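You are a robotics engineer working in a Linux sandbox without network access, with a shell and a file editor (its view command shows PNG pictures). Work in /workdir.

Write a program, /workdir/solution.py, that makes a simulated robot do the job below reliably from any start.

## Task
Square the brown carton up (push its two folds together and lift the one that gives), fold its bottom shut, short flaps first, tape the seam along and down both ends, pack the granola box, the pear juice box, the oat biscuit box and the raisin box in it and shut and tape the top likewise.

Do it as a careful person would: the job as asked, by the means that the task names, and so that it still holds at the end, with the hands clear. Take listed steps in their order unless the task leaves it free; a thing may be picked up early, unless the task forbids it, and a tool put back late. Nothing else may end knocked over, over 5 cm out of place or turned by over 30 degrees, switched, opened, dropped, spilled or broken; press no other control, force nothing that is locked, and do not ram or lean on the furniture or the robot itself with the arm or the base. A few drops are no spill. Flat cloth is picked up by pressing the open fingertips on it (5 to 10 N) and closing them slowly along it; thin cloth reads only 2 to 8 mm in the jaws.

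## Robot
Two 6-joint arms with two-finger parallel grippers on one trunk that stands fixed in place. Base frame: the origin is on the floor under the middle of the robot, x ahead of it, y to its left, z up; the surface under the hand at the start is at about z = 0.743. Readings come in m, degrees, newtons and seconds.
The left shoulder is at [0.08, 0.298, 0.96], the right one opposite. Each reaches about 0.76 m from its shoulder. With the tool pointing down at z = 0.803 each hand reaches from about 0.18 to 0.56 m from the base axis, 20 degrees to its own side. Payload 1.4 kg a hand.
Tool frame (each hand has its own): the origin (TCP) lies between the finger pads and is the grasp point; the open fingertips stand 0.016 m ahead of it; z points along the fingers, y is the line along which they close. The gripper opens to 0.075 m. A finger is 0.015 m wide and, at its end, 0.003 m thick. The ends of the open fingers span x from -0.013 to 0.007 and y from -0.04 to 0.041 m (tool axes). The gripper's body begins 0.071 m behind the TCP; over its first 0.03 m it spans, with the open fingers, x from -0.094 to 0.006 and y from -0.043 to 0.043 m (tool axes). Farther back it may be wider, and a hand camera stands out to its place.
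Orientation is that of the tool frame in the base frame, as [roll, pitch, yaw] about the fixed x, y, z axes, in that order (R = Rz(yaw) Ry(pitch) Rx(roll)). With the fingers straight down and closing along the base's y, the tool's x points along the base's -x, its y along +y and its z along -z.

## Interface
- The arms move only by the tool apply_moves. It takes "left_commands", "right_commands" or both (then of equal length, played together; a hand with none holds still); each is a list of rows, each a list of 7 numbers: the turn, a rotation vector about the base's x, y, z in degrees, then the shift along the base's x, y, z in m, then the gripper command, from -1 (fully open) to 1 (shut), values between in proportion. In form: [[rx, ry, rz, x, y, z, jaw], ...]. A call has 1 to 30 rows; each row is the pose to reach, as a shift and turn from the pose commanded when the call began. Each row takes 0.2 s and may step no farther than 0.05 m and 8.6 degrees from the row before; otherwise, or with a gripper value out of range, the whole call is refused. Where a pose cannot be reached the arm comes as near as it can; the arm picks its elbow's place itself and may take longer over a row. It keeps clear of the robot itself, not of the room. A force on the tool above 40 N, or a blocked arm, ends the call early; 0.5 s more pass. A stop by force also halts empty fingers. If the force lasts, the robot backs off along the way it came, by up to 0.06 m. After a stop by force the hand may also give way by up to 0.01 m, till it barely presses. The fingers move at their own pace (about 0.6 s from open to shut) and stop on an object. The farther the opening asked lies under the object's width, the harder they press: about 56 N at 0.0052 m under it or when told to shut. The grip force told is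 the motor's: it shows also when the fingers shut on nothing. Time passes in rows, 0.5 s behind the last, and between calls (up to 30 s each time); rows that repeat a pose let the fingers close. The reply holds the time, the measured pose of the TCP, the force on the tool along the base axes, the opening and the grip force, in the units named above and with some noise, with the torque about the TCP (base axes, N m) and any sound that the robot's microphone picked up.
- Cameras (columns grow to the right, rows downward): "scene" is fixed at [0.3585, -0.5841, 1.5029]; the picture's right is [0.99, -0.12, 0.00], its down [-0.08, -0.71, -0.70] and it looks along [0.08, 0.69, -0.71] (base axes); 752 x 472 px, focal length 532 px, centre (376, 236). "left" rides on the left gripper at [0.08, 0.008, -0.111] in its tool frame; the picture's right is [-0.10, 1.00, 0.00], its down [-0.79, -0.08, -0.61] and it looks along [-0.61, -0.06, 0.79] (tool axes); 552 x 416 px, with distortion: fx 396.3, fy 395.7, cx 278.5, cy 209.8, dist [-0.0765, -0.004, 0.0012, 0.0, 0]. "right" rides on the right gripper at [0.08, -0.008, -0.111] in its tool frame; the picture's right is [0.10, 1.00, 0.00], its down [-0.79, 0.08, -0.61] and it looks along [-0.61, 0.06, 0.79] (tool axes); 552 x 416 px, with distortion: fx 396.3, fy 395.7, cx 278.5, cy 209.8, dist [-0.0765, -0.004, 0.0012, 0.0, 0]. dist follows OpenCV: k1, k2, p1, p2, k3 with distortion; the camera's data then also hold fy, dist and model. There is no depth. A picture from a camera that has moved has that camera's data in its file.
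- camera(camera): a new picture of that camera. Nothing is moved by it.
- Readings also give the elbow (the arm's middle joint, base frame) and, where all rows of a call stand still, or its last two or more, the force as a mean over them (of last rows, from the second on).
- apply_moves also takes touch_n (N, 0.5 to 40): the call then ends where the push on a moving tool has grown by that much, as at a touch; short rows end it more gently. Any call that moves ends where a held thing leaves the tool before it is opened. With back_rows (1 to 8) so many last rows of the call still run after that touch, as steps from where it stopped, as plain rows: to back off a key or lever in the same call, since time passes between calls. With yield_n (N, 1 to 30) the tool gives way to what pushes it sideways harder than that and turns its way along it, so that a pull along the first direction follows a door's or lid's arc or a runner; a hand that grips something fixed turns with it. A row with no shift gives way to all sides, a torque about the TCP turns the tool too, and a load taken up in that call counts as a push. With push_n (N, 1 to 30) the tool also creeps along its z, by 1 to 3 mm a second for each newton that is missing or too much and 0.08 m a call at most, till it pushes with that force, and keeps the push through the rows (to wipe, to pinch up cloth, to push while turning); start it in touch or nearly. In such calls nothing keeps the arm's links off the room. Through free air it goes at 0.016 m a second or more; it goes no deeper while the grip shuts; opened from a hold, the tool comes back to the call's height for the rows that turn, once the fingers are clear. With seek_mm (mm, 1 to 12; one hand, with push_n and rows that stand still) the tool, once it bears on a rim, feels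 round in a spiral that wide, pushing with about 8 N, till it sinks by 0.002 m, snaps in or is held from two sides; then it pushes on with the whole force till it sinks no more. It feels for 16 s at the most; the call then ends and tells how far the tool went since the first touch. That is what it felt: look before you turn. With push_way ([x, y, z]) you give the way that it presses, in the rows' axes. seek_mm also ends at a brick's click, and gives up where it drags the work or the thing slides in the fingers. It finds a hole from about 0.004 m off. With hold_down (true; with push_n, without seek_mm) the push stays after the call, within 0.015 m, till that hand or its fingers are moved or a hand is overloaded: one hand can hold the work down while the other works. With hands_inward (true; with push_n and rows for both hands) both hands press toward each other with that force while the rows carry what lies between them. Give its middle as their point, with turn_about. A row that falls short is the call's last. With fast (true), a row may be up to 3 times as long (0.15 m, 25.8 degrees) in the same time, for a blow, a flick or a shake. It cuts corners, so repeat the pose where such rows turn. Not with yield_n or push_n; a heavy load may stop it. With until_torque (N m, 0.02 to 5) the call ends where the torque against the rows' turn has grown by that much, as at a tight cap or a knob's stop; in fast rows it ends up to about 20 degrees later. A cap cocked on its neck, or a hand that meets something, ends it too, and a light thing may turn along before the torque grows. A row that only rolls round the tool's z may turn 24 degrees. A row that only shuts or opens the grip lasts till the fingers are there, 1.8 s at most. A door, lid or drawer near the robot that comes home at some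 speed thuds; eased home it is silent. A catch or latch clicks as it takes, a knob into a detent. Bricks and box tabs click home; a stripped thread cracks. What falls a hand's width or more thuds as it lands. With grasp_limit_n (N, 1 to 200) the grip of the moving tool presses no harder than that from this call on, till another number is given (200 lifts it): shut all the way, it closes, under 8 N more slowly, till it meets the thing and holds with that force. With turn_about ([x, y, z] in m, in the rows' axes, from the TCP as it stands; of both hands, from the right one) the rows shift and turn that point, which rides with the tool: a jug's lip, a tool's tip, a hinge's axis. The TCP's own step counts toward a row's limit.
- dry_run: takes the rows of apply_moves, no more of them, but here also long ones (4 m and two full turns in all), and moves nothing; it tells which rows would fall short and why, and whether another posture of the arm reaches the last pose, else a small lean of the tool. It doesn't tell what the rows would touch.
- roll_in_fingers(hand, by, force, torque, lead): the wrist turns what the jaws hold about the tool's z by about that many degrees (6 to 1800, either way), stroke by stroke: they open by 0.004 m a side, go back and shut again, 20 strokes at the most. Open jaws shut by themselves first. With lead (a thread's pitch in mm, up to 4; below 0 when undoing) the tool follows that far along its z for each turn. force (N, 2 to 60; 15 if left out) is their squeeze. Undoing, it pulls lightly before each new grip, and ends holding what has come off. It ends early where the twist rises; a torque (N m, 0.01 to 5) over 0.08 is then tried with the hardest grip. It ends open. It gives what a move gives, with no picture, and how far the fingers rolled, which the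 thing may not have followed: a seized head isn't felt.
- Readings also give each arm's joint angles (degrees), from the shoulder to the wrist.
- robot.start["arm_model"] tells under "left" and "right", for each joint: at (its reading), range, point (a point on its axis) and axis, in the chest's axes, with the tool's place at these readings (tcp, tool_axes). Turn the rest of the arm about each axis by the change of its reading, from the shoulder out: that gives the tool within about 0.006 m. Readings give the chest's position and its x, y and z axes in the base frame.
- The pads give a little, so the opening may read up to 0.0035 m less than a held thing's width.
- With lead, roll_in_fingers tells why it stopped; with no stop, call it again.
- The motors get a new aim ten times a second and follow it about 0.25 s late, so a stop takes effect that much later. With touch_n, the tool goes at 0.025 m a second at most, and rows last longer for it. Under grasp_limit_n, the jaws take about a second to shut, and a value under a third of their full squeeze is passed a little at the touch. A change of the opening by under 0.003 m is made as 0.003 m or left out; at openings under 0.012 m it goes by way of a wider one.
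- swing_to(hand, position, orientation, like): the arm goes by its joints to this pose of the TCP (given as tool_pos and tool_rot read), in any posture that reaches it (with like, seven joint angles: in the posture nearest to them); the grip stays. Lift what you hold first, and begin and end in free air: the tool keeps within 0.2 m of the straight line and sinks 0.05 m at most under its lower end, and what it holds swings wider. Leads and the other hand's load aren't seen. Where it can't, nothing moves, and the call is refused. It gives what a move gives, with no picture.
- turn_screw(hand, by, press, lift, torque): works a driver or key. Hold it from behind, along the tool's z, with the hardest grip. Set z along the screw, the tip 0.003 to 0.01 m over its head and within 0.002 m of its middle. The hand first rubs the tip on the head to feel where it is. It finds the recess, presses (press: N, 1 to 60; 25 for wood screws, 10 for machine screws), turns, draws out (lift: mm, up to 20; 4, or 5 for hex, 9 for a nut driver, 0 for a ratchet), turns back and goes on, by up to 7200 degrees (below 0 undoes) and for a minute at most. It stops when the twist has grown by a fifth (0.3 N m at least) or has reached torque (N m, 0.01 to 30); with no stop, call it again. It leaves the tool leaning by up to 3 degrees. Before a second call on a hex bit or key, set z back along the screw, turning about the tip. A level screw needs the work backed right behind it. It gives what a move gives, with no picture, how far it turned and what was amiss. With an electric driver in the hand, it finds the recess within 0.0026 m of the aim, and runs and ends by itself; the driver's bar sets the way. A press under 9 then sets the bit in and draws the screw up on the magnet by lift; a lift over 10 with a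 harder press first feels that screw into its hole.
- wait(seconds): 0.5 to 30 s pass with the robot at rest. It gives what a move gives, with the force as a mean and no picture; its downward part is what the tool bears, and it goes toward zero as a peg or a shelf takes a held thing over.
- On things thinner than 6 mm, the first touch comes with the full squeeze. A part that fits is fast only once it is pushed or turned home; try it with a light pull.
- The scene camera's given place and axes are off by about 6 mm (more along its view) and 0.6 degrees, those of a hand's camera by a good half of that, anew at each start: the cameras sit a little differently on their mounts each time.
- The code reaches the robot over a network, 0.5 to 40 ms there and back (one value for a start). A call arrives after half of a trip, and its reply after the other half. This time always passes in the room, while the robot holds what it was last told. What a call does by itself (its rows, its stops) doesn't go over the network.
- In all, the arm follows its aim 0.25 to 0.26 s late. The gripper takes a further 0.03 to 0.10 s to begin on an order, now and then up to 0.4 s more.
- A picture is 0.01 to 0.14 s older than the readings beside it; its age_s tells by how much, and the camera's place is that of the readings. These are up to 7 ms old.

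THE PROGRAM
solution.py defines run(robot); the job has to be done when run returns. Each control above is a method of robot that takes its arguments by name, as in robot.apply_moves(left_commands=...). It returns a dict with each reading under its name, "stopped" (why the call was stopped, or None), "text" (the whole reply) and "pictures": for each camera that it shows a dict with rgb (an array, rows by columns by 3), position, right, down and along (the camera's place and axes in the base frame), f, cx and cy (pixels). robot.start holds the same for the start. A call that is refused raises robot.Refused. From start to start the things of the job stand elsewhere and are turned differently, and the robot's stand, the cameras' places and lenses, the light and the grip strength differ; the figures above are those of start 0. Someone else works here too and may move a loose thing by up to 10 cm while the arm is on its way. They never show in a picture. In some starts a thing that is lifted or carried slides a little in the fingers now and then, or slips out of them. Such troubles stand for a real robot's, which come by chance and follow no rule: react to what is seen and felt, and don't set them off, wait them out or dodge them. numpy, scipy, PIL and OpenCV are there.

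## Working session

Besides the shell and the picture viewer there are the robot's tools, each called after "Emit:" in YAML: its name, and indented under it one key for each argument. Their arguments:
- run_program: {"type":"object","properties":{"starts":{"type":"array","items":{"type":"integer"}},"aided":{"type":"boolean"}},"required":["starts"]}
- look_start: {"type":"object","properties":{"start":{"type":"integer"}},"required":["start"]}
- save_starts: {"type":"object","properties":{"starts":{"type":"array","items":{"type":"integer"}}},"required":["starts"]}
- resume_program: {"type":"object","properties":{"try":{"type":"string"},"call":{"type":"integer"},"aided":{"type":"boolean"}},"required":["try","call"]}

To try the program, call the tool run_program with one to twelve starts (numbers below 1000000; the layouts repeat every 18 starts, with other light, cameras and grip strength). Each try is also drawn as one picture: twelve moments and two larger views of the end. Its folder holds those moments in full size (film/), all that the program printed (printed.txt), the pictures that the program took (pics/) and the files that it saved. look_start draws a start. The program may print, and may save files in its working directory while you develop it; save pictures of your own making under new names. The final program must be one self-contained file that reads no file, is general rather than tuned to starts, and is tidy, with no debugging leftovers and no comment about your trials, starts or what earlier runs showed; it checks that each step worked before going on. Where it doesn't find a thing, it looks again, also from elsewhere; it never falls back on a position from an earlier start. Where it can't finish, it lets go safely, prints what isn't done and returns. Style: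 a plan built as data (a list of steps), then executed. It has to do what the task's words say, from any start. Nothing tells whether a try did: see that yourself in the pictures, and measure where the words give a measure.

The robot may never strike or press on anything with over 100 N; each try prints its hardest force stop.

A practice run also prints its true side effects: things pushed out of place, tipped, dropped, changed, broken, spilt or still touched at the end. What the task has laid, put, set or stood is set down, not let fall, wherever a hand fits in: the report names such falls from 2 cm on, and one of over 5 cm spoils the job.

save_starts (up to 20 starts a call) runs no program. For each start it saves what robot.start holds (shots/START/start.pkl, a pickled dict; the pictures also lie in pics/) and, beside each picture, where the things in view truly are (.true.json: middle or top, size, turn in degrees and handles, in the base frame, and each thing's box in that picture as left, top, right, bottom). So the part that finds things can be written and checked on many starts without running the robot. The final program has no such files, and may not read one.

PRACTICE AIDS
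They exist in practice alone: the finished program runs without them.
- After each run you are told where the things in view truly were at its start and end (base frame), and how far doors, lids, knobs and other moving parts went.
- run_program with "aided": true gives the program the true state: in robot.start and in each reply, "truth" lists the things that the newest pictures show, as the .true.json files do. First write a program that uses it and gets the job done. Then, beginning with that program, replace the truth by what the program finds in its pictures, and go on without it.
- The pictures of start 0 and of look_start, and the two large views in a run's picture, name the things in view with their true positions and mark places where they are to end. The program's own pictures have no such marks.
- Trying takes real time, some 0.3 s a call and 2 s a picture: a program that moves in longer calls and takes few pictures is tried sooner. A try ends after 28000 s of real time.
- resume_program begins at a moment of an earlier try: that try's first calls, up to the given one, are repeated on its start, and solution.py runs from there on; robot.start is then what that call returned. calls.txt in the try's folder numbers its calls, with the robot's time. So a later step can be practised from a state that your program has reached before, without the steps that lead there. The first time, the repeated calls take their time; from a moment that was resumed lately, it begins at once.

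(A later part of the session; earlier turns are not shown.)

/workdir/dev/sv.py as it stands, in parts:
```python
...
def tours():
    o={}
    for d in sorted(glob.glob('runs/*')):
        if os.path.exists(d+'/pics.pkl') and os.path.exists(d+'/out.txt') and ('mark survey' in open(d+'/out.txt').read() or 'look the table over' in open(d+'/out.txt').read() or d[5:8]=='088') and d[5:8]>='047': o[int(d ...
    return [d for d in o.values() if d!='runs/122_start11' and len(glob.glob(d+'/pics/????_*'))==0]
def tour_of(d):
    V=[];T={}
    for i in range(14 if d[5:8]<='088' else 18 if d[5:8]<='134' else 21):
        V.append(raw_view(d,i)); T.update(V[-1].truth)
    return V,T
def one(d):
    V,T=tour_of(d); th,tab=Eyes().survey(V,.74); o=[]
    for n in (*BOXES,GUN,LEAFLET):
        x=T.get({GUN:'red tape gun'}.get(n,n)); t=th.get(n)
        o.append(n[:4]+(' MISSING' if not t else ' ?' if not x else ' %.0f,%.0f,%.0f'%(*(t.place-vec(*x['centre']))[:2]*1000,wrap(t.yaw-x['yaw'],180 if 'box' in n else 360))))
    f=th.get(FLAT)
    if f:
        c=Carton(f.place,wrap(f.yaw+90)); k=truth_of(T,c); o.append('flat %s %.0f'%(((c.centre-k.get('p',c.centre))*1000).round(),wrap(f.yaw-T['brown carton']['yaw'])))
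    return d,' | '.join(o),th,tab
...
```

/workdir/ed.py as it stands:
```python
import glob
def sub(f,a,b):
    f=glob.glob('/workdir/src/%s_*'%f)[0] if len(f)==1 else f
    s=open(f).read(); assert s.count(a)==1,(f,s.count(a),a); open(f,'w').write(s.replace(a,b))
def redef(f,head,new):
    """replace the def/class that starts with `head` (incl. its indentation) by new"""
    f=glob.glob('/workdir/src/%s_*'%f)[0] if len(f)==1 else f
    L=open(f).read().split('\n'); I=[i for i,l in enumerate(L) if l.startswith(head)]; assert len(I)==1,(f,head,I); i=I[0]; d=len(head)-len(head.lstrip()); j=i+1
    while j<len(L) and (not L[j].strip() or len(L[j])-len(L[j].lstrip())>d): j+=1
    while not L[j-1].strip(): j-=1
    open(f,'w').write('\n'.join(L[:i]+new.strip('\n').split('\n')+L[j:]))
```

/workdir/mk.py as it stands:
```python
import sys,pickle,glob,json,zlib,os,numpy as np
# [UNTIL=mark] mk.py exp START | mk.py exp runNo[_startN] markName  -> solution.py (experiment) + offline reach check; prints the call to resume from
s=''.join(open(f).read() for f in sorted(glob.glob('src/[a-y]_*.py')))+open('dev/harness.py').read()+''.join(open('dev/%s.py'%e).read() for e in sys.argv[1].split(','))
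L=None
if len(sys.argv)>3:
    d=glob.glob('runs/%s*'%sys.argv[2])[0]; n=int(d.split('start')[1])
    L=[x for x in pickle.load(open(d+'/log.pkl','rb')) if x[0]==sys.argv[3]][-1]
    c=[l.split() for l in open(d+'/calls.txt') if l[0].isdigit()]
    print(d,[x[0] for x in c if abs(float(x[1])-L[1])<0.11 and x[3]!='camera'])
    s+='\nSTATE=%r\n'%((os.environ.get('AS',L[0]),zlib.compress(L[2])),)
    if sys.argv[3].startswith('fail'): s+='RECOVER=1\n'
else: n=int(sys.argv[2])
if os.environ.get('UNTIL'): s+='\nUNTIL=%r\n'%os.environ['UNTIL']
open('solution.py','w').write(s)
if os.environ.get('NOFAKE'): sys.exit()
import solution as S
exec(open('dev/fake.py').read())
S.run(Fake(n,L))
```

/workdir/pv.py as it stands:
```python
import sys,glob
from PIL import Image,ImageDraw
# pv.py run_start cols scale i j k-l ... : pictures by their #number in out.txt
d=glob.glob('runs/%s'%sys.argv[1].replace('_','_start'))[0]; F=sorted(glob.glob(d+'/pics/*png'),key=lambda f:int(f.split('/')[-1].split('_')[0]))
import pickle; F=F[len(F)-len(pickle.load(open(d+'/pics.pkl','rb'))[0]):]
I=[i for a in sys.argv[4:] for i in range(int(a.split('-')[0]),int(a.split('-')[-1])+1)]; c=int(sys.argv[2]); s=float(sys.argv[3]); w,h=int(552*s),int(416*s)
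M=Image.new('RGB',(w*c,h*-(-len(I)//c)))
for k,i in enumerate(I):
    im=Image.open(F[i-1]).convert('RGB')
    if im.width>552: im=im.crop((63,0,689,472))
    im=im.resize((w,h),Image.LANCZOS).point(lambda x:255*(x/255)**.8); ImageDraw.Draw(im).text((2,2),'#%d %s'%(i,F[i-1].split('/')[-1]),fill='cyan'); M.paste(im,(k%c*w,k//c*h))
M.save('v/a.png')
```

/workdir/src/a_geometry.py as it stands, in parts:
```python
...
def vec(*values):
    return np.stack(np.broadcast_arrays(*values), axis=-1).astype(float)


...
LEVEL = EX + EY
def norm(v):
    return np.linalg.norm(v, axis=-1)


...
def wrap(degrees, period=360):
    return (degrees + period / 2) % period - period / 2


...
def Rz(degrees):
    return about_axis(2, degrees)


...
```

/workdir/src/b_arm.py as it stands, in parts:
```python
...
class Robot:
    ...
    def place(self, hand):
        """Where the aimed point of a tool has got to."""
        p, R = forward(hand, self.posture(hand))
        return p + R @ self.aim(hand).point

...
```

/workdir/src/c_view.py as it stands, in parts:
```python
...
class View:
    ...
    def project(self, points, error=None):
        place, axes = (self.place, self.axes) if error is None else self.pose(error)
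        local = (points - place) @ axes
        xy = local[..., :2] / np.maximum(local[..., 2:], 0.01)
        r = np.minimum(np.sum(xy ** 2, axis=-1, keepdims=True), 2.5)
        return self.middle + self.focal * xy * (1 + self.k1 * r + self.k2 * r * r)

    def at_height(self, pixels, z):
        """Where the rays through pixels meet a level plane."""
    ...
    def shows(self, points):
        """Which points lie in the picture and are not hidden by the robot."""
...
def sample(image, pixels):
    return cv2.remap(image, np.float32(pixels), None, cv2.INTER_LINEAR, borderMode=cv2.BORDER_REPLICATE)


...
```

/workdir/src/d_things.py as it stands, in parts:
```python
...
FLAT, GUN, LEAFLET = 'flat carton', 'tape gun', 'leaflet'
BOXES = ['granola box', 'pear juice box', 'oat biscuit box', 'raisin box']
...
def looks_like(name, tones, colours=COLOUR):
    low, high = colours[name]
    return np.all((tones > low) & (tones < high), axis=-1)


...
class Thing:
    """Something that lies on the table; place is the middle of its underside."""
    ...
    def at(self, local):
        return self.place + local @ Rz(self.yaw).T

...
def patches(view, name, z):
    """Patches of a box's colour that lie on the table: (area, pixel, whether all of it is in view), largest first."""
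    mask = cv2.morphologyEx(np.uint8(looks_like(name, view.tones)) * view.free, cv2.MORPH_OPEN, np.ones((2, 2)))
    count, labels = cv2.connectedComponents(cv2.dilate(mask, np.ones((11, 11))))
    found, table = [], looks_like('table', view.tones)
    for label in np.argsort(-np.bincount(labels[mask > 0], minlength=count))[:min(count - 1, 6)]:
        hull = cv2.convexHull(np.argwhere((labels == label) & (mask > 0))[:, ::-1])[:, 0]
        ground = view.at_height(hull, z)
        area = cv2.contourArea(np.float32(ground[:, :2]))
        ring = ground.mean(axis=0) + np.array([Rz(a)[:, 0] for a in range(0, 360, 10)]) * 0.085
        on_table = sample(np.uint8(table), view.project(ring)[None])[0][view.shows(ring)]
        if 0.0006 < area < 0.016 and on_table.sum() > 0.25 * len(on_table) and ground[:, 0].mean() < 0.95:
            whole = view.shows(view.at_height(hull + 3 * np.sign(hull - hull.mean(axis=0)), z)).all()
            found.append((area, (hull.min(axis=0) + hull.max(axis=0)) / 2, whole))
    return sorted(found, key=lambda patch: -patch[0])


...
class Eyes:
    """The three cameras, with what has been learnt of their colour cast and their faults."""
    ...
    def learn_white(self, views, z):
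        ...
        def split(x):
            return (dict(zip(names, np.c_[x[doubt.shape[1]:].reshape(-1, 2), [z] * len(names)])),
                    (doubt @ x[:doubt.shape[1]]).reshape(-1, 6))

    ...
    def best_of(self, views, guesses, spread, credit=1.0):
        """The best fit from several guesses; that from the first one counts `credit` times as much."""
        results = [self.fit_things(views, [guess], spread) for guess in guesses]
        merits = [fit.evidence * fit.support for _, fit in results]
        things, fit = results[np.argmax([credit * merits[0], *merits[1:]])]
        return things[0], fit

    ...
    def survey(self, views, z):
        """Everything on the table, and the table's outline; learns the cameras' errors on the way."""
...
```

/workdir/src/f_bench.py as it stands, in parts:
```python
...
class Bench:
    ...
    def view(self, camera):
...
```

```bash
cd /workdir && python3 dev/sv.py 122_220 2>&1 | cut -c1-300;  cp /tmp/maps_bak.pkl dev/maps.pkl; head -30 runs/122_start220/out.txt | cut -c1-250; echo; head -30 runs/119_start7/out.txt | cut -c1-250; diff <(cat old/src_122/c_view.py old/src_122/d_things.py) <(cat src/c_view.py src/d_things.py)
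```

```text
round 0.6 0.72 0.7401 [ 0.503 -0.707  0.522  0.098  0.592 -0.073  0.653  0.038  0.516 -0.372]
round 0.4 0.75 0.7402 [ 0.503 -0.705  0.523  0.1    0.593 -0.071  0.649  0.046  0.517 -0.37 ]
round 0.5 0.75 0.7403 [ 0.504 -0.705  0.523  0.101  0.594 -0.07   0.65   0.046  0.518 -0.37 ]
round 0.4 0.75 0.7404 [ 0.504 -0.705  0.524  0.101  0.594 -0.07   0.65   0.047  0.518 -0.37 ]
round 0.4 0.75 0.7405 [ 0.504 -0.704  0.524  0.101  0.594 -0.069  0.651  0.047  0.518 -0.369]
122_start220 gran 63,-687,-86 | pear 2,-2,1 | oat  0,-2,1 | rais 2,-2,-3 | tape 1,-2,-0 | leaf ? | flat [-3. -3. -3.] -0 table [0.7 1.2] -13
== mark survey 20.6 cpu 14
gran 64,-689,-86 | pear 1,-3,1 | oat  -0,-3,1 | rais -28,-62,-44 | tape 1,-3,-0 | z -1 [-0.1  0.7  0.3  1.8  0.4  2.1] [-0.   0.5  0.3 -0.8  0.3  1.1]
   peek#18 t=21 | err [-3. -4. -6.] -1 wall 2.0 
  > choose_station (0.52 -0.37 10) -> (0.42 -0.28 0) spare 0.018 
  > drag raisin box (0.62 -0.01 41) -> (0.66 0.18 41) left z [ 0.44 -0.24 -0.87] nx -0.00
   spot True rais 4,1,-0 | z -1
square the carton up: the raisin box has been moved
== mark fail1 44.3 cpu 20
   see#23 t=53 [ 0.518 -0.37 ] yaw 10 skew -88 n0 f0 l0 r0 sup 0.81/107 | err [-2. -5. -3.] -1 wall 2.0 
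== mark rec1 53.1 cpu 20
  > choose_station (0.52 -0.37 10) -> (0.45 -0.20 0) spare 0.032 
  > drag raisin box (0.65 0.05 85) -> (0.63 0.17 85) left z [ 0.46 -0.19 -0.87] nx -0.00
   spot True rais 4,-0,-2 | z -1
   spot True rais 1,-4,-0 | z -1
   spot True rais 1,-5,0 | z -1
   spot True rais 2,-4,-1 | z -1
   spot True rais 1,-4,-0 | z -1
   spot True rais 0,-4,0 | z -1
   spot True rais 4,-2,-1 | z -1
  > pick_up pear juice box (0.52 0.10 230) off 0.000 dip 90
   spot True pear 5,-2,-0 | z -1
   spot True pear 5,-3,-0 | z -1
  > put_down (0.50 0.23 -9)
  > drag oat biscuit box (0.59 -0.07 131) -> (0.79 0.09 131) left z [ 0.71 -0.49 -0.5 ] nx -0.00
   spot True oat  3,-1,0 | z -1
   spot True oat  5,3,-0 | z -1
   spot True oat  3,3,-1 | z -1
   spot True oat  5,4,0 | z -1
   spot True oat  3,3,-1 | z -1
   spot True oat  5,3,-1 | z -1

look the table over: not found: tape gun
== mark fail1 20.4 cpu 13
== mark rec1 36.5 cpu 13
== mark survey 58.8 cpu 27
gran 0,-0,-1 | pear 1,1,-2 | oat  2,-1,-0 | rais 3,-1,0 | z 3 [ 0.3 -0.2  0.4  2.   1.1 -2.6] [-0.2  0.8  0.4 -2.2  0.7 -0.3]
   peek#36 t=59 | err [-2. -1. -1.] -0 wall 2.0 
  > choose_station (0.50 0.07 63) -> (0.45 0.00 20) spare 0.014 
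  > plan_shift (0.50 0.07 63) -> (0.44 0.03 35)
   see#39 t=97 [0.441 0.034] yaw 36 skew -88 n0 f0 l0 r0 sup 0.78/108 | err [-2. -1. -1.] -1 wall 2.0 
  > plan_shift (0.44 0.03 36) -> (0.45 0.02 20)
   see#42 t=119 [0.445 0.017] yaw 19 skew -88 n0 f0 l0 r0 sup 0.76/109 | err [-2. -1.  1.] -1 wall 2.0 
  > plan_shift (0.44 0.02 19) -> (0.45 0.00 20)
   see#45 t=141 [0.448 0.004] yaw 20 skew -88 n0 f0 l0 r0 sup 0.75/107 | err [-1. -0.  1.] -1 wall 2.0 
   see#48 t=190 [0.383 0.166] yaw 19 skew 0 n-1 f-1 l-2 r-0 sup 0.58/150 | err [-1. -0.  3.] -1 wall 90.5 
== mark square 190.0 cpu 31
  > drag tape gun (0.73 -0.12 54) -> (0.66 -0.12 54) right z [ 0.74  0.2  -0.64] nx -0.00
   spot True tape -2,3,0 | z 3
   spot True tape 43,46,139 | z 3
   spot True tape -2,2,-1 | z 3
  > drag tape gun (0.71 -0.12 54) -> (0.65 -0.14 54) right z [ 0.74  0.2  -0.64] nx -0.00
   spot True tape -2,2,-0 | z 3
   spot True tape 43,47,139 | z 3
   spot True tape -2,2,-1 | z 3
  > drag tape gun (0.70 -0.13 55) -> (0.64 -0.14 55) right z [ 0.62  0.17 -0.77] nx -0.00
   spot True tape -2,2,-1 | z 3
   spot True tape 0,3,-1 | z 3
   spot True tape -1,4,-2 | z 3
   spot True tape -2,3,-1 | z 3
== mark gun 259.5 cpu 40
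  > choose_station (0.38 0.17 19) -> (0.38 0.17 19) spare 0.024 
79c79,80
<         shown[shown] = ~np.any(hit & (along > 0) & (along < length), axis=1)
---
>         past_trunk = self.place + rays * np.clip((0.85 - self.place[2]) / np.minimum(rays[:, 2:], -0.001), 0, 1)
>         shown[shown] = ~np.any(hit & (along > 0) & (along < length), axis=1) & (TRUNK.distance(past_trunk) > 0)
296c297
< GRID = np.stack(np.meshgrid(np.arange(-0.1, 1.15, CELL), np.arange(-1.0, 0.9, CELL), 0.0, indexing='ij'), axis=-1)[:, :, 0]
---
> GRID = np.stack(np.meshgrid(np.arange(-0.25, 1.2, CELL), np.arange(-1.0, 0.9, CELL), 0.0, indexing='ij'), axis=-1)[:, :, 0]
328a330,337
> def flat_overlays(views, z):
>     """The ways in which the flat carton may lie; there are many where the robot hides a part of it."""
>     card, bare = top_view(views, FLAT, z + 0.01)[0], top_view(views, 'table', z)[0]
>     overlays = [best_overlay(FLAT, card, 2 * bare, z, range(yaw, yaw + 20, 4)) for yaw in range(-160, 20, 20)]
>     least = max(0.5, *(0.88 * score for score, _ in overlays))
>     return [replace(flat, yaw=flat.yaw + turn) for score, flat in overlays if score > least for turn in (0, 180)]
> 
> 
332c341
<     for yaw in range(-50, 51):
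---
>     for yaw in range(-65, 115):
392c401
<         cells = GRID[80:170:2, 100:260:2].reshape(-1, 3) + z * UP
---
>         cells = GRID[110:200:2, 100:260:2].reshape(-1, 3) + z * UP
459c468
<         for shared in (0.6, 0.4):
---
>         for shared in (0.6, 0.4, 0.5, 0.4, 0.4):
465,468c474,475
<             card, bare = top_view(views, FLAT, z + 0.01)[0], top_view(views, 'table', z)[0]
<             score, flat = best_overlay(FLAT, card, bare, z, range(-160, 20, 4))
<             if score > 0.5:
<                 things.append(self.best_of(views, [flat, replace(flat, yaw=flat.yaw + 180)], (0.01, 3))[0])
---
>             if guesses := flat_overlays(views, z):
>                 things.append(self.best_of(views, guesses, (0.015, 4))[0])
473c480,481
<             z = things[0].place[2]
---
>             places, z = {thing.name: thing.place for thing in things if thing.name in BOXES}, things[0].place[2]
>             print('round', shared, round(fit.support, 2), round(z,4), np.round([t.place[:2] for t in things],3).ravel(), flush=True)
```

```bash
cd /workdir && cat > dev/t.py <<'E'
LIB=1
exec(open('dev/sv.py').read())
V,T=tour_of('runs/122_start220'); E=Eyes(); E.learn_white(V,.74)
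for name in BOXES:
    print(name, np.round(T[name]['centre'],3))
    for i,v in enumerate(V):
        f=patches(v,name,.76)
        if f: print('  ',i,v.camera,[(round(a*1e4),np.round(v.at_height(p,.76)[:2],2).tolist(),bool(w)) for a,p,w in f])
E
python3 -c "exec(open('dev/t.py').read())"; python3 pv.py 122_220 6 0.45 1-18
```

```text
granola box [ 0.441 -0.017  0.759]
   1 right [(28, [0.43, -0.04], False)]
   2 scene [(64, [0.55, -0.69], False), (14, [0.47, -0.07], True)]
   4 right [(35, [0.43, -0.01], True)]
   5 left [(16, [0.44, 0.02], True)]
   6 right [(103, [0.54, -0.73], True)]
   9 left [(17, [0.44, 0.01], True)]
   10 right [(23, [0.53, -0.75], False)]
   11 scene [(62, [0.54, -0.69], False), (13, [0.47, -0.07], True)]
   13 right [(76, [0.57, -0.74], True), (6, [0.52, -0.71], True)]
   14 left [(16, [0.44, 0.01], True)]
   15 right [(28, [0.57, -0.71], False)]
pear juice box [0.522 0.103 0.759]
   2 scene [(45, [0.53, 0.08], True)]
   3 left [(69, [0.53, 0.13], False)]
   4 right [(27, [0.49, 0.08], True)]
   5 left [(20, [0.52, 0.08], False)]
   7 left [(50, [0.55, 0.11], False)]
   9 left [(50, [0.52, 0.08], False)]
   11 scene [(45, [0.53, 0.08], True)]
   12 left [(33, [0.56, 0.14], False)]
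   14 left [(87, [0.55, 0.1], False)]
   16 left [(88, [0.55, 0.1], True)]
oat biscuit box [ 0.594 -0.067  0.756]
   1 right [(79, [0.58, -0.06], True)]
   2 scene [(64, [0.6, -0.08], True)]
   5 left [(51, [0.61, -0.05], False)]
   6 right [(34, [0.59, -0.1], False)]
   9 left [(73, [0.62, -0.07], False)]
   11 scene [(60, [0.6, -0.08], True)]
   14 left [(83, [0.63, -0.08], True)]
   15 right [(55, [0.58, -0.08], False)]
   17 right [(8, [0.59, -0.1], False)]
raisin box [0.649 0.049 0.753]
   1 right [(26, [0.62, 0.03], False)]
   2 scene [(8, [0.65, -0.0], True)]
   3 left [(19, [0.67, 0.09], False)]
   7 left [(7, [0.68, 0.08], False)]
   11 scene [(8, [0.65, -0.0], True)]
   12 left [(16, [0.69, 0.09], False)]
   14 left [(17, [0.67, 0.02], False)]
   16 left [(45, [0.67, 0.05], False)]
```

View /workdir/v/a.png

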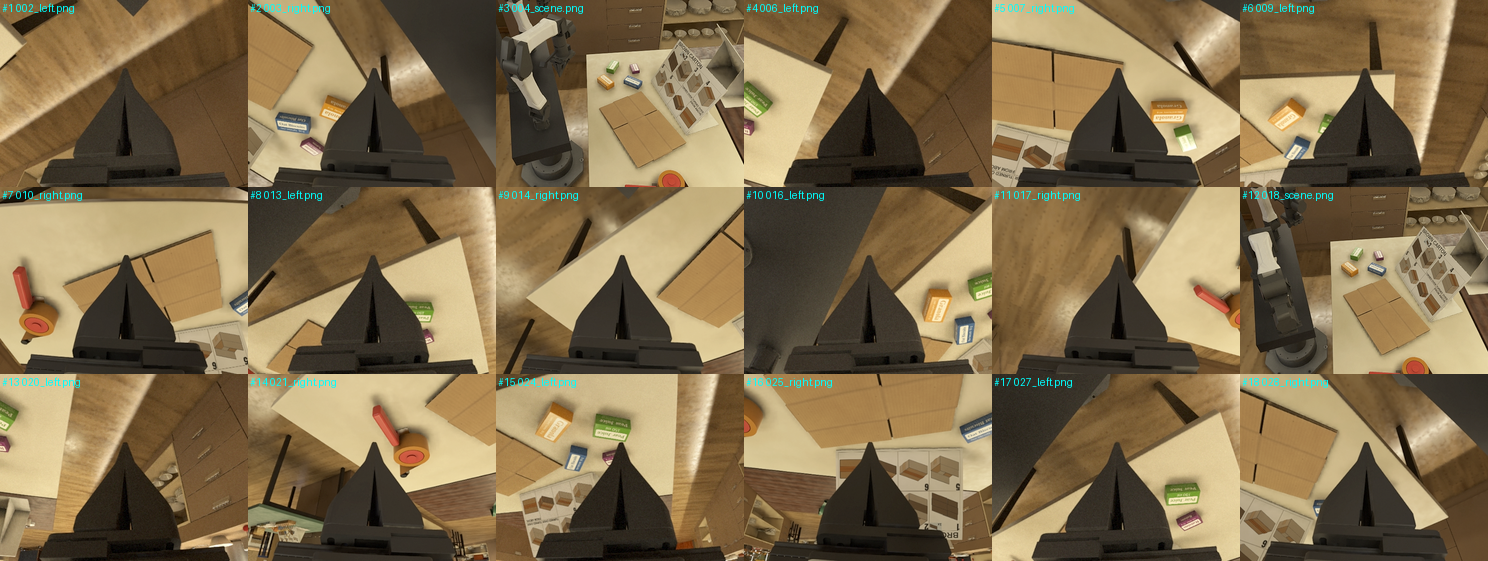

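```bash
cd /workdir && grep -n "def looks_like" -B22 -A12 src/*.py | cut -c1-200; cat > dev/t.py <<'E'
LIB=1
exec(open('dev/sv.py').read())
def pat(view,name,z):
    mask = cv2.morphologyEx(np.uint8(looks_like(name, view.tones)) * view.free, cv2.MORPH_OPEN, np.ones((2, 2)))
    count, labels = cv2.connectedComponents(cv2.dilate(mask, np.ones((11, 11))))
    found, table = [], looks_like('table', view.tones); red=looks_like(GUN,view.tones)
    for label in np.argsort(-np.bincount(labels[mask > 0], minlength=count))[:min(count - 1, 6)]:
        hull = cv2.convexHull(np.argwhere((labels == label) & (mask > 0))[:, ::-1])[:, 0]
        ground = view.at_height(hull, z)
        area = cv2.contourArea(np.float32(ground[:, :2]))
        ring = ground.mean(axis=0) + np.array([Rz(a)[:, 0] for a in range(0, 360, 10)]) * 0.085
        on_table = sample(np.uint8(table), view.project(ring)[None])[0][view.shows(ring)]
        if 0.0006 < area < 0.016 and on_table.sum() > 0.25 * len(on_table) and ground[:, 0].mean() < 0.95:
            m=cv2.fillConvexPoly(np.zeros_like(mask),hull,1)>0
            found.append((area,ground.mean(axis=0),red[m].mean()))
    return found
def job(d):
    try: V,T=tour_of(d)
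    except Exception as e: return d,[]
    E=Eyes(); E.learn_white(V,.74); o=[]
    g=T.get('red tape gun')
    for name in BOXES:
        if name not in T: continue
        for i,v in enumerate(V):
            for a,p,r in pat(v,name,.76):
                kind='true' if norm((p-vec(*T[name]['centre']))*LEVEL)<.1 else 'gun' if g and norm((p-vec(*g['centre']))*LEVEL)<.15 else 'other'
                o.append((name,kind,a,r,i))
    return d,o
with mp.Pool(2) as p: R=p.map(job,tours())
pickle.dump(R,open('/tmp/pat.pkl','wb'))
print(len(R))
for name in BOXES:
    for kind in ('true','gun','other'):
        r=np.array([x[3] for d,o in R for x in o if x[:2]==(name,kind)])
        if len(r): print(name,kind,len(r),np.percentile(r,(0,5,25,50,75,95,99,100)).round(2))
for d,o in R:
    for name in BOXES:
        c=[sum(1 for x in o if x[:2]==(name,k)) for k in ('true','gun','other')]
        if c[1]+c[2]>=2 or c[0]<4: print(d,name,c)
E
time python3 -c "exec(open('dev/t.py').read())"
```

```text
src/d_things.py-10-        'oat biscuit box': vec(0.10, 0.052, 0.03), 'raisin box': vec(0.07, 0.048, 0.024),
src/d_things.py-11-        FLAT: vec(0.41, 0.27, 0.013), GUN: vec(0.307, 0.125, 0.058), LEAFLET: vec(0.42, 0.193, 0.265)}
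src/d_things.py-12-STANCES = (0, 1, 2), (0, 2, 1), (1, 2, 0)                    # the order of a box's sizes when flat, on its side and on its end
src/d_things.py-13-# Parts of the gun as it lies on its side: x runs from the handle to the head, y toward the roll.
src/d_things.py-14-HANDLE, HANDLE_SIZE = vec(-0.09, -0.0185, 0.029), vec(0.125, 0.022, 0.026)
src/d_things.py-15-ROLL, ROLL_RADIUS, HUB_RADIUS = vec(0.032, 0.0075, 0.029), 0.055, 0.037
src/d_things.py-16-ROLLER, ROLLER_RADIUS = vec(0.141, -0.05, 0.029), 0.0125
src/d_things.py-17-# Lowest and highest tones, measured from the tone of the table.
src/d_things.py-18-COLOUR = {'table': [(-0.45, -0.06, -0.075), (0.3, 0.075, 0.1)],
src/d_things.py-19-          'card': [(-1.9, 0.08, 0.05), (0.0, 0.36, 0.5)],
src/d_things.py-20-          FLAT: [(-0.85, 0.11, 0.12), (-0.1, 0.27, 0.38)],
src/d_things.py-21-          GUN: [(-2, 0.29, -0.16), (0.3, 2, 0.15)],
src/d_things.py-22-          'granola box': [(-2, 0.2, 0.66), (0.3, 0.6, 2)],
src/d_things.py-23-          'pear juice box': [(-2, -1, 0.1), (0.3, -0.16, 2)],
src/d_things.py-24-          'oat biscuit box': [(-2, -1, -1), (0.3, -0.15, -0.32)],
src/d_things.py-25-          'raisin box': [(-2, 0.22, -1.2), (0.3, 1.2, -0.24)]}
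src/d_things.py-26-SHADED_COLOUR = {'granola box': [(-2.6, 0.4, 0.45), (0.3, 0.9, 2)],
src/d_things.py-27-                 'pear juice box': [(-2.6, -1, 0.17), (0.3, -0.03, 2)],
src/d_things.py-28-                 'oat biscuit box': [(-2.5, -1, -1), (0.3, 0.03, -0.15)],
src/d_things.py-29-                 'raisin box': [(-2.4, 0.38, -1.2), (0.3, 1.2, -0.05)]}
src/d_things.py-30-
src/d_things.py-31-
src/d_things.py:32:def looks_like(name, tones, colours=COLOUR):
src/d_things.py-33-    low, high = colours[name]
src/d_things.py-34-    return np.all((tones > low) & (tones < high), axis=-1)
src/d_things.py-35-
src/d_things.py-36-
src/d_things.py-37-def cuboid(block):
src/d_things.py-38-    """The top and the four sides of a block."""
src/d_things.py-39-    x, y, z = (block.R * block.size).T
src/d_things.py-40-    low = block.centre - (x + y + z) / 2
src/d_things.py-41-    return np.array([panel(low + z, x, y), panel(low, x, z), panel(low, y, z), panel(low + y, x, z), panel(low + x, y, z)])
src/d_things.py-42-
src/d_things.py-43-
src/d_things.py-44-def rim(centre, radius):
55
granola box true 380 [0. 0. 0. 0. 0. 0. 0. 0.]
granola box gun 56 [0.   0.   0.01 0.38 0.43 0.53 0.54 0.54]
granola box other 22 [0.   0.   0.   0.   0.17 0.45 0.46 0.46]
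pear juice box true 489 [0. 0. 0. 0. 0. 0. 0. 0.]
pear juice box other 2 [0. 0. 0. 0. 0. 0. 0. 0.]
oat biscuit box true 414 [0. 0. 0. 0. 0. 0. 0. 0.]
oat biscuit box other 7 [0. 0. 0. 0. 0. 0. 0. 0.]
raisin box true 388 [0.   0.   0.   0.   0.   0.04 0.07 0.1 ]
raisin box other 3 [0. 0. 0. 0. 0. 0. 0. 0.]
runs/091_start14 granola box [8, 2, 0]
runs/091_start0 granola box [7, 0, 3]
runs/082_start1 granola box [6, 2, 0]
runs/093_start4 granola box [7, 2, 0]
runs/091_start12 granola box [5, 2, 0]
runs/090_start6 granola box [10, 2, 0]
runs/087_start9 granola box [9, 2, 0]
runs/087_start9 oat biscuit box [7, 0, 2]
runs/101_start21 granola box [8, 2, 0]
runs/093_start29 granola box [8, 0, 4]
runs/119_start7 granola box [7, 0, 8]
runs/117_start92 oat biscuit box [6, 0, 2]
runs/098_start13 granola box [6, 2, 0]
runs/101_start15 granola box [9, 2, 0]
runs/101_start25 raisin box [3, 0, 0]
runs/115_start36 granola box [7, 0, 2]
runs/109_start50 granola box [5, 2, 0]
runs/109_start53 granola box [7, 2, 0]
runs/134_start209 granola box [3, 0, 0]
runs/122_start212 granola box [7, 2, 0]
runs/119_start214 granola box [7, 4, 1]
runs/119_start217 granola box [6, 2, 0]
runs/122_start220 granola box [7, 7, 0]
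runs/122_start221 granola box [8, 2, 0]
runs/122_start223 granola box [7, 4, 0]
runs/122_start225 granola box [8, 2, 0]
runs/134_start1144 granola box [9, 2, 0]
runs/134_start2011 granola box [10, 3, 0]
runs/134_start3073 granola box [9, 2, 2]
real	0m54.631s
user	1m39.438s
sys	0m1.438s
```

```bash
cd /workdir && sed -i 's/m=cv2.fillConvexPoly(np.zeros_like(mask),hull,1)>0/m=cv2.dilate(cv2.fillConvexPoly(np.zeros_like(mask),hull,1),np.ones((21,21)))>0/; s/if x\[:2\]==(name,k)) for k/if x[:2]==(name,k) and x[3]<.09) for k/' dev/t.py && time python3 -c "exec(open('dev/t.py').read())"
```

```text
55
granola box true 380 [0. 0. 0. 0. 0. 0. 0. 0.]
granola box gun 56 [0.   0.05 0.13 0.22 0.27 0.31 0.36 0.37]
granola box other 22 [0.   0.   0.   0.14 0.21 0.35 0.36 0.36]
pear juice box true 489 [0.   0.   0.   0.   0.   0.   0.01 0.02]
pear juice box other 2 [0. 0. 0. 0. 0. 0. 0. 0.]
oat biscuit box true 414 [0. 0. 0. 0. 0. 0. 0. 0.]
oat biscuit box other 7 [0. 0. 0. 0. 0. 0. 0. 0.]
raisin box true 388 [0.   0.   0.   0.   0.01 0.02 0.05 0.07]
raisin box other 3 [0.   0.   0.   0.01 0.01 0.01 0.01 0.01]
runs/087_start9 oat biscuit box [7, 0, 2]
runs/117_start92 oat biscuit box [6, 0, 2]
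runs/101_start25 raisin box [3, 0, 0]
runs/134_start209 granola box [3, 0, 0]
runs/134_start2011 granola box [10, 3, 0]
runs/134_start3073 granola box [9, 0, 2]
real	0m52.678s
user	1m39.300s
sys	0m1.401s
```

```bash
cd /workdir && python3 - <<'E'
exec(open('ed.py').read())
sub('d',"for shared in (0.6, 0.4, 0.5, 0.4, 0.4):","for shared in (0.6, 0.4, 0.5, 0.4):")
sub('d',"            print('round', shared, round(fit.support, 2), round(z,4), np.round([t.place[:2] for t in things],3).ravel(), flush=True)\n","")
sub('d','''    """Patches of a box's colour that lie on the table: (area, pixel, whether all of it is in view), largest first."""
''','''    """Patches of a box's colour that lie on the table: (area, pixel, whether all of it is in view), largest first.

    The roll of tape can have such a colour too; it is told by its red hub.
    """
''')
sub('d',"found, table = [], looks_like('table', view.tones)","found, table, red = [], looks_like('table', view.tones), looks_like(GUN, view.tones)")
sub('d',"        if 0.0006 < area < 0.016 and on_table.sum() > 0.25 * len(on_table) and ground[:, 0].mean() < 0.95:",
"""        hub = red[cv2.dilate(cv2.fillConvexPoly(np.zeros_like(mask), hull, 1), np.ones((21, 21))) > 0].mean() > 0.09
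        if 0.0006 < area < 0.016 and on_table.sum() > 0.25 * len(on_table) and ground[:, 0].mean() < 0.95 and not hub:""")
E
python3 mk.py p 14 | tail -1; time python3 dev/sv.py > /tmp/sv.txt 2>&1; cp /tmp/maps_bak.pkl dev/maps.pkl; cut -c1-200 /tmp/sv.txt
```

```text
kinematics ok, cpu 27
Still running in the background as job /tmp/bash_jobs.1000/cb7968fbe914 (pid 29783).
```

```bash
cd /workdir && cut -c1-170 /tmp/sv.txt | sed 's/ table \[0.7 1.2\]/ T/; s/_start/_/'
```

```text
091_14 gran 2,-2,0 | pear 3,1,0 | oat  4,-2,-1 | rais 4,-0,-1 | tape 4,-2,0 | leaf ? | flat [-2. -4.  0.] -1 T -2
091_17 gran -0,0,-0 | pear 2,3,-0 | oat  2,0,-1 | rais 2,2,-0 | tape 11,-2,1 | leaf ? | flat [ 0. -2. -1.] 0 T 6
091_0 gran 2,-1,-0 | pear 2,0,0 | oat  1,-1,1 | rais 1,0,0 | tape ? | leaf ? | flat [ 1. -2.  2.] 0 T 14
082_1 gran -3,-3,-0 | pear -1,-1,-0 | oat  -3,-3,-2 | rais -1,-2,-0 | tape -1,1,0 | leaf ? | flat [-8. -4. -1.] -0 T -10
082_2 gran 1,-2,0 | pear 0,0,0 | oat  1,-1,1 | rais 1,1,-3 | tape 7,-2,1 | leaf ? | flat [ 1. -2. -3.] 0 T -2
093_3 gran 5,-2,-1 | pear 7,-2,-2 | oat  4,-6,0 | rais 3,-4,2 | tape 1,-4,1 | leaf ? | flat [-1. -6. -3.] -1 T -11
093_4 gran 1,-2,-0 | pear 3,-1,0 | oat  2,-2,0 | rais 2,-2,-3 | tape 4,-2,-0 | leaf ? | flat [-2. -4. -3.] -0 T -13
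082_5 gran 1,5,0 | pear 2,6,-0 | oat  0,7,-1 | rais 1,7,-2 | tape 7,6,1 | leaf ? | flat [-1.  3. -2.] 0 T -11
091_12 gran 4,-0,-1 | pear 5,2,0 | oat  5,0,-1 | rais 5,-2,0 | tape 7,-0,0 | leaf ? | flat [ 2. -3. -3.] 0 T 7
092_16 gran 2,1,0 | pear 2,2,0 | oat  3,2,-1 | rais 1,1,0 | tape 4,3,1 | leaf ? | flat [ 1. -0. -1.] 0 T -9
090_6 gran 5,0,-0 | pear 3,-1,-0 | oat  5,3,-1 | rais 4,1,-0 | tape 6,0,0 | leaf ? | flat [ 1. -2. -5.] 0 T 7
086_8 gran 4,-1,-0 | pear 4,-1,-0 | oat  4,-1,1 | rais 4,-1,1 | tape 3,-0,1 | leaf ? | flat [-0. -3. -5.] -1 T -6
087_9 gran 1,-4,-0 | pear 1,-2,-0 | oat  2,-1,-0 | rais 2,-3,-1 | tape 1,1,-0 | leaf ? | flat [-2. -4. -1.] -0 T 8
109_106 gran 2,0,1 | pear 2,2,0 | oat  3,2,-0 | rais 3,0,2 | tape 9,0,2 | leaf ? | flat [ 1. -2. -1.] 1 T -8
101_21 gran 6,-1,-1 | pear 7,-0,-1 | oat  4,-5,-1 | rais 5,-3,-1 | tape 5,-3,1 | leaf ? | flat [-0. -4. -4.] -1 T -10
093_29 gran 5,1,1 | pear 2,-1,-0 | oat  5,0,-0 | rais 4,1,0 | tape ? | leaf ? | flat [-0. -2. -1.] 0 T 8
119_7 gran -0,-0,-1 | pear -0,0,-1 | oat  2,-1,-0 | rais 3,-1,-0 | tape ? | leaf ? | flat [-1. -1.  1.] -0 T 35
119_89 gran 1,-0,0 | pear 2,1,-0 | oat  1,-0,0 | rais 2,0,0 | tape 3,-6,1 | leaf 2,1,1 | flat [-1. -2.  1.] 0 T -38
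117_92 gran 5,-5,-0 | pear 6,-3,-0 | oat  6,-4,1 | rais 7,-3,-4 | tape 6,-2,2 | leaf ? | flat [ 2. -5. -4.] -0 T -2
092_58 gran 5,-3,-0 | pear 6,-1,0 | oat  6,-3,0 | rais 6,-1,-2 | tape 10,-4,-0 | leaf ? | flat [ 2. -4. -5.] -0 T -13
098_10 gran 1,1,-1 | pear 2,3,0 | oat  2,4,-0 | rais 4,3,-1 | tape 4,2,2 | leaf 46,-1,-1 | flat [-1. -1. -4.] 0 T -4
098_13 gran 1,0,-0 | pear 3,3,0 | oat  2,-0,0 | rais 2,3,-0 | tape 5,1,1 | leaf ? | flat [-1. -1. -2.] 0 T 9
101_15 gran 2,1,-0 | pear 4,2,1 | oat  2,1,1 | rais 4,2,-1 | tape 8,-2,1 | leaf ? | flat [ 3. -1. -6.] -0 T -14
101_25 gran 3,-0,-1 | pear 4,1,0 | oat  1,-1,1 | rais 2,-1,-2 | tape 4,2,0 | leaf ? | flat [-1.  0. -2.] -0 T -10
115_36 gran 4,-0,-0 | pear 5,-1,-0 | oat  3,-3,0 | rais 4,-1,-0 | tape ? | leaf ? | flat [ 1. -3. -1.] -0 T 14
109_37 gran 0,-2,-1 | pear 3,2,-0 | oat  2,-0,-1 | rais 4,1,-0 | tape 4,0,0 | leaf ? | flat [-3. -3.  1.] -0 T -10
109_38 gran 4,-3,0 | pear 4,-0,0 | oat  4,-1,1 | rais 4,0,-3 | tape 13,-3,2 | leaf ? | flat [ 4. -3. -4.] 0 T -2
109_41 gran -1,1,0 | pear -1,1,1 | oat  -1,2,-1 | rais 0,1,2 | tape 3,-0,2 | leaf ? | flat [-2. -1. -3.] 0 T -11
109_43 gran 1,-2,-1 | pear 2,-1,0 | oat  0,-2,0 | rais 1,-2,1 | tape 1,2,1 | leaf ? | flat [-2. -1. -2.] -0 T -10
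109_44 gran 1,-2,-0 | pear 1,-2,-0 | oat  2,-2,1 | rais 2,-2,1 | tape 3,-1,0 | leaf ? | flat [-3. -4.  0.] -1 T -6
109_45 gran -2,-4,0 | pear -1,-1,-1 | oat  -0,-1,-0 | rais -0,-2,-0 | tape 0,1,-1 | leaf ? | flat [-4. -4.  6.] -0 T 8
109_50 gran 3,0,-0 | pear 3,2,0 | oat  5,0,-1 | rais 4,2,-1 | tape 4,-3,-0 | leaf ? | flat [-1. -2. -1.] -1 T -2
109_51 gran -0,0,-0 | pear 1,1,1 | oat  -0,0,0 | rais 1,1,0 | tape 5,-1,1 | leaf ? | flat [-1. -2. -3.] -0 T -14
109_53 gran 0,-0,-0 | pear 3,3,-0 | oat  4,-0,-0 | rais 4,3,-0 | tape 8,-1,0 | leaf ? | flat [ 1. -2. -6.] 0 T 6
134_209 gran -0,-1,-1 | pear 0,-2,0 | oat  -1,-2,-0 | rais 2,-2,-1 | tape 3,0,-0 | leaf -1,-0,-0 | flat [-2. -3.  0.] 0 T -36
122_212 gran 3,-1,0 | pear 2,1,0 | oat  5,-1,-1 | rais 4,1,-1 | tape 7,-4,0 | leaf ? | flat [ 0. -4. -2.] -1 T -2
119_213 gran 0,-2,0 | pear 2,-0,-0 | oat  0,-2,0 | rais 1,-1,-0 | tape 9,-5,1 | leaf ? | flat [ 1. -4. -2.] -0 T -14
119_214 gran 3,-2,-0 | pear 4,0,-0 | oat  5,-1,-0 | rais 4,-3,2 | tape 5,-4,2 | leaf ? | flat [ 0. -3. -4.] 0 T -9
119_215 gran 1,-1,0 | pear 2,1,0 | oat  1,-0,-0 | rais 2,1,1 | tape 2,-3,-0 | leaf 38,-25,-1 | flat [ 0. -2. -3.] 0 T -38
119_216 gran 1,-2,0 | pear 1,-0,0 | oat  0,-1,1 | rais -0,-0,1 | tape ? | leaf ? | flat [ 0. -2. -2.] 0 T 14
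119_217 gran -1,-1,0 | pear -1,3,-0 | oat  -0,-1,0 | rais 2,3,-1 | tape 3,-2,1 | leaf ? | flat [-3. -3.  1.] 0 T -10
122_218 gran 4,-3,0 | pear 4,-1,-0 | oat  4,-2,1 | rais 6,-1,-3 | tape 7,-0,1 | leaf ? | flat [ 1. -4. -0.] 0 T -2
122_219 gran 2,0,-0 | pear 2,2,-1 | oat  2,-1,1 | rais 2,-1,2 | tape 5,-5,2 | leaf ? | flat [-0. -2. -3.] -0 T -10
122_220 gran 1,-1,-0 | pear 2,-1,1 | oat  1,-2,0 | rais 2,-1,-3 | tape 3,-2,-0 | leaf ? | flat [-2. -3. -2.] -0 T -13
122_221 gran 1,2,0 | pear 2,3,0 | oat  1,3,-1 | rais 2,3,-2 | tape 6,3,1 | leaf ? | flat [-1.  1. -1.] 0 T -11
122_222 gran 4,-0,-0 | pear 3,-1,-0 | oat  4,2,-0 | rais 3,0,-0 | tape 5,2,1 | leaf ? | flat [ 1. -2. -5.] -0 T 7
122_223 gran 4,-2,-1 | pear 5,-1,0 | oat  2,-2,2 | rais 2,-3,1 | tape 3,2,1 | leaf ? | flat [-0. -2. -2.] -0 T -10
122_224 gran 4,-2,0 | pear 3,-1,-0 | oat  4,-2,1 | rais 4,-2,2 | tape 7,-2,1 | leaf ? | flat [-0. -4. -8.] -1 T -6
122_225 gran 1,-1,-0 | pear 2,2,-0 | oat  2,2,-0 | rais 2,1,-1 | tape 6,6,-0 | leaf ? | flat [-0. -0.  2.] -0 T 8
122_226 gran -2,-1,-1 | pear -0,0,1 | oat  -0,0,1 | rais -1,0,0 | tape 1,0,-2 | leaf -2,-1,1 | flat [-3. -1.  2.] 0 T -49
134_1144 gran 6,-2,-1 | pear 6,1,0 | oat  7,1,-0 | rais 8,1,1 | tape 8,-0,1 | leaf ? | flat [ 2. -3. -6.] 0 T -4
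134_2011 gran -0,-0,-1 | pear 3,-1,-1 | oat  -1,-2,-1 | rais 2,0,0 | tape -1,4,0 | leaf -3,-0,-1 | flat [-5. -1. -1.] -0 T -37
134_2050 gran 1,-1,1 | pear 3,1,-1 | oat  4,-0,0 | rais 3,-4,0 | tape 3,-4,2 | leaf 71,-112,-2 | flat [ 2. -4. -4.] 0 T -9
134_24 gran -2,1,-1 | pear -3,0,-0 | oat  -4,2,-1 | rais -2,-0,1 | tape ? | leaf 276,-230,-180 | flat [0. 0. 0.] 0 T 97
134_3073 gran 1,-1,-1 | pear 2,-3,0 | oat  0,-3,-1 | rais 3,-1,0 | tape -2,5,0 | leaf -3,-1,-0 | flat [-5. -1. -2.] -0 T -37
```

```bash
cd /workdir && sed -n 52,119p src/d_things.py; cat > dev/t.py <<'E'
LIB=1
exec(open('dev/sv.py').read())
def job(d):
    V,T=tour_of(d); E=Eyes(); th,tab=E.survey(V,.74); x=T.get(LEAFLET); L=th.get(LEAFLET)
    if L is None: return d+' none'
    o=[d]
    def rep(t,fit): return '%s sup %.2f ev %.0f'%(('%.0f,%.0f,%.0f'%(*(t.place-vec(*x['centre']))[:2]*1000,wrap(t.yaw-x['yaw']))) if x else np.round(t.place[:2],3),fit.support,fit.evidence)
    o.append(rep(*E.best_of(V,[L],(0.02,5))))
    if x: o.append('truth: '+rep(*E.best_of(V,[Thing(LEAFLET,vec(*x['centre'][:2],L.place[2]),x['yaw'])],(0.02,5))))
    g=[replace(L,place=L.at(vec(a,b,0))) for a in np.arange(-3,4)*.04 for b in np.arange(-2,3)*.035]
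    o.append('wide: '+rep(*E.best_of(V,g,(0.02,5))))
    return ' | '.join(map(str,o))
with mp.Pool(2) as p:
    for r in p.imap(job,['runs/'+a.replace('_','_start') for a in '134_2050 119_215 098_10 134_24 122_220 122_221 122_219 122_224 122_225 122_222'.split()]): print(r)
E
time python3 -c "exec(open('dev/t.py').read())"
```

```text
    """Something that lies on the table; place is the middle of its underside."""
    name: str
    place: np.ndarray
    yaw: float
    stance: tuple = STANCES[0]
    tumbled: bool = False         # whether it may have come to rest on another face

    @property
    def size(self):
        return SIZE[self.name].take(self.stance)

    def at(self, local):
        return self.place + local @ Rz(self.yaw).T

    def blocks(self):
        R = Rz(self.yaw)
        if self.name == GUN:
            return [Block(self.at(HANDLE), R, HANDLE_SIZE), Block(self.at(ROLL), R, vec(0.1, 0.1, 0.058)),
                    Block(self.at(ROLLER + vec(-0.025, 0.015, 0)), R, vec(0.075, 0.055, 0.058))]
        if self.name == LEAFLET:
            return [Block(self.at(vec(0, -0.02, 0.13)), R @ Rx(-30), vec(0.42, 0.01, 0.305)),
                    Block(self.at(vec(0, 0.04, 0.07)), R, vec(0.36, 0.11, 0.14))]
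        return [Block(self.at(UP * self.size / 2), R, self.size)]

    def panels(self):
        if self.name == FLAT:
            return self.at(np.array([panel(vec(-0.205, -0.132, 0.007), vec(0.166, 0, 0.005), 0.264 * EY),
                                     panel(vec(-0.033, -0.1355, 0.013), 0.236 * EX, 0.271 * EY)]))
        if self.name == LEAFLET:
            return self.at(panel(vec(-0.21, -0.0965, 0.003), 0.42 * EX, vec(0, 0.153, 0.26)))[None]
        if self.name == GUN:
            rims = [rim(self.at(ROLL + 0.025 * UP), radius) for radius in (ROLL_RADIUS, HUB_RADIUS)]
            return np.concatenate([cuboid(self.blocks()[0]), *rims])
        return cuboid(self.blocks()[0])

    def covers(self, points, margin=0.0):
        """Which points of the plan lie on the thing's coloured parts."""
        local = ((points - self.place) @ Rz(self.yaw))[..., :2]
        if self.name == GUN:
            return (np.all(np.abs(local - HANDLE[:2]) < HANDLE_SIZE[:2] / 2 + 0.005 + margin, axis=-1)
                    | (np.linalg.norm(local - ROLL[:2], axis=-1) < HUB_RADIUS + margin))
        return np.all(np.abs(local) < self.size[:2] / 2 + margin, axis=-1)


CELL = 0.005
GRID = np.stack(np.meshgrid(np.arange(-0.25, 1.2, CELL), np.arange(-1.0, 0.9, CELL), 0.0, indexing='ij'), axis=-1)[:, :, 0]


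def top_view(views, name, z):
    """For each cell of the plan at height z, the share of the views that see a colour there, and their number."""
    cells = GRID + z * UP
    votes, count = np.zeros((2, *GRID.shape[:2]), np.float32)
    for view in views:
        shown = view.shows(cells)
        votes += shown * looks_like(name, sample(view.tones, view.project(cells)))
        count += shown
    return votes / np.maximum(count, 1), count


def best_overlay(name, inside, around, z, yaws):
    """The thing laid where its outline best separates the map `inside` from the map `around`."""
    half = int(np.linalg.norm(SIZE[name][:2]) / 2 / CELL) + 6
    local = GRID[:2 * half + 1, :2 * half + 1] - GRID[half, half]
    results = []
    for yaw in yaws:
        thing = Thing(name, ZERO, yaw)
        body = thing.covers(local)
        border = thing.covers(local, 0.025) & ~body
runs/134_start2050 | 73,-111,-2 sup 0.27 ev 30 | truth: 4,8,2 sup 0.17 ev 22 | wide: 56,-87,-0 sup 0.29 ev 34
runs/119_start215 | 35,-30,-1 sup 0.40 ev 42 | truth: 38,-24,-1 sup 0.38 ev 42 | wide: 35,-23,-0 sup 0.39 ev 43
runs/098_start10 | 45,1,-1 sup 0.41 ev 46 | truth: -1,-1,0 sup 0.35 ev 45 | wide: 46,-0,-1 sup 0.42 ev 47
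runs/134_start24 | 275,-230,-180 sup 0.49 ev 68 | truth: 35,-3,11 sup 0.10 ev 10 | wide: 276,-230,-180 sup 0.50 ev 69
runs/122_start220 | [ 0.803 -0.288] sup 0.38 ev 43 | wide: [ 0.803 -0.288] sup 0.39 ev 44
runs/122_start221 | [ 0.75  -0.242] sup 0.48 ev 54 | wide: [ 0.75  -0.243] sup 0.50 ev 56
runs/122_start219 | [ 0.872 -0.464] sup 0.43 ev 42 | wide: [ 0.872 -0.464] sup 0.43 ev 42
runs/122_start224 | [ 0.898 -0.246] sup 0.38 ev 24 | wide: [ 0.899 -0.246] sup 0.39 ev 25
runs/122_start225 | [ 0.757 -0.028] sup 0.50 ev 63 | wide: [ 0.754 -0.03 ] sup 0.53 ev 67
runs/122_start222 | [ 0.79  -0.125] sup 0.62 ev 74 | wide: [ 0.789 -0.125] sup 0.63 ev 76
real	2m7.941s
user	4m3.014s
sys	0m2.986s
```

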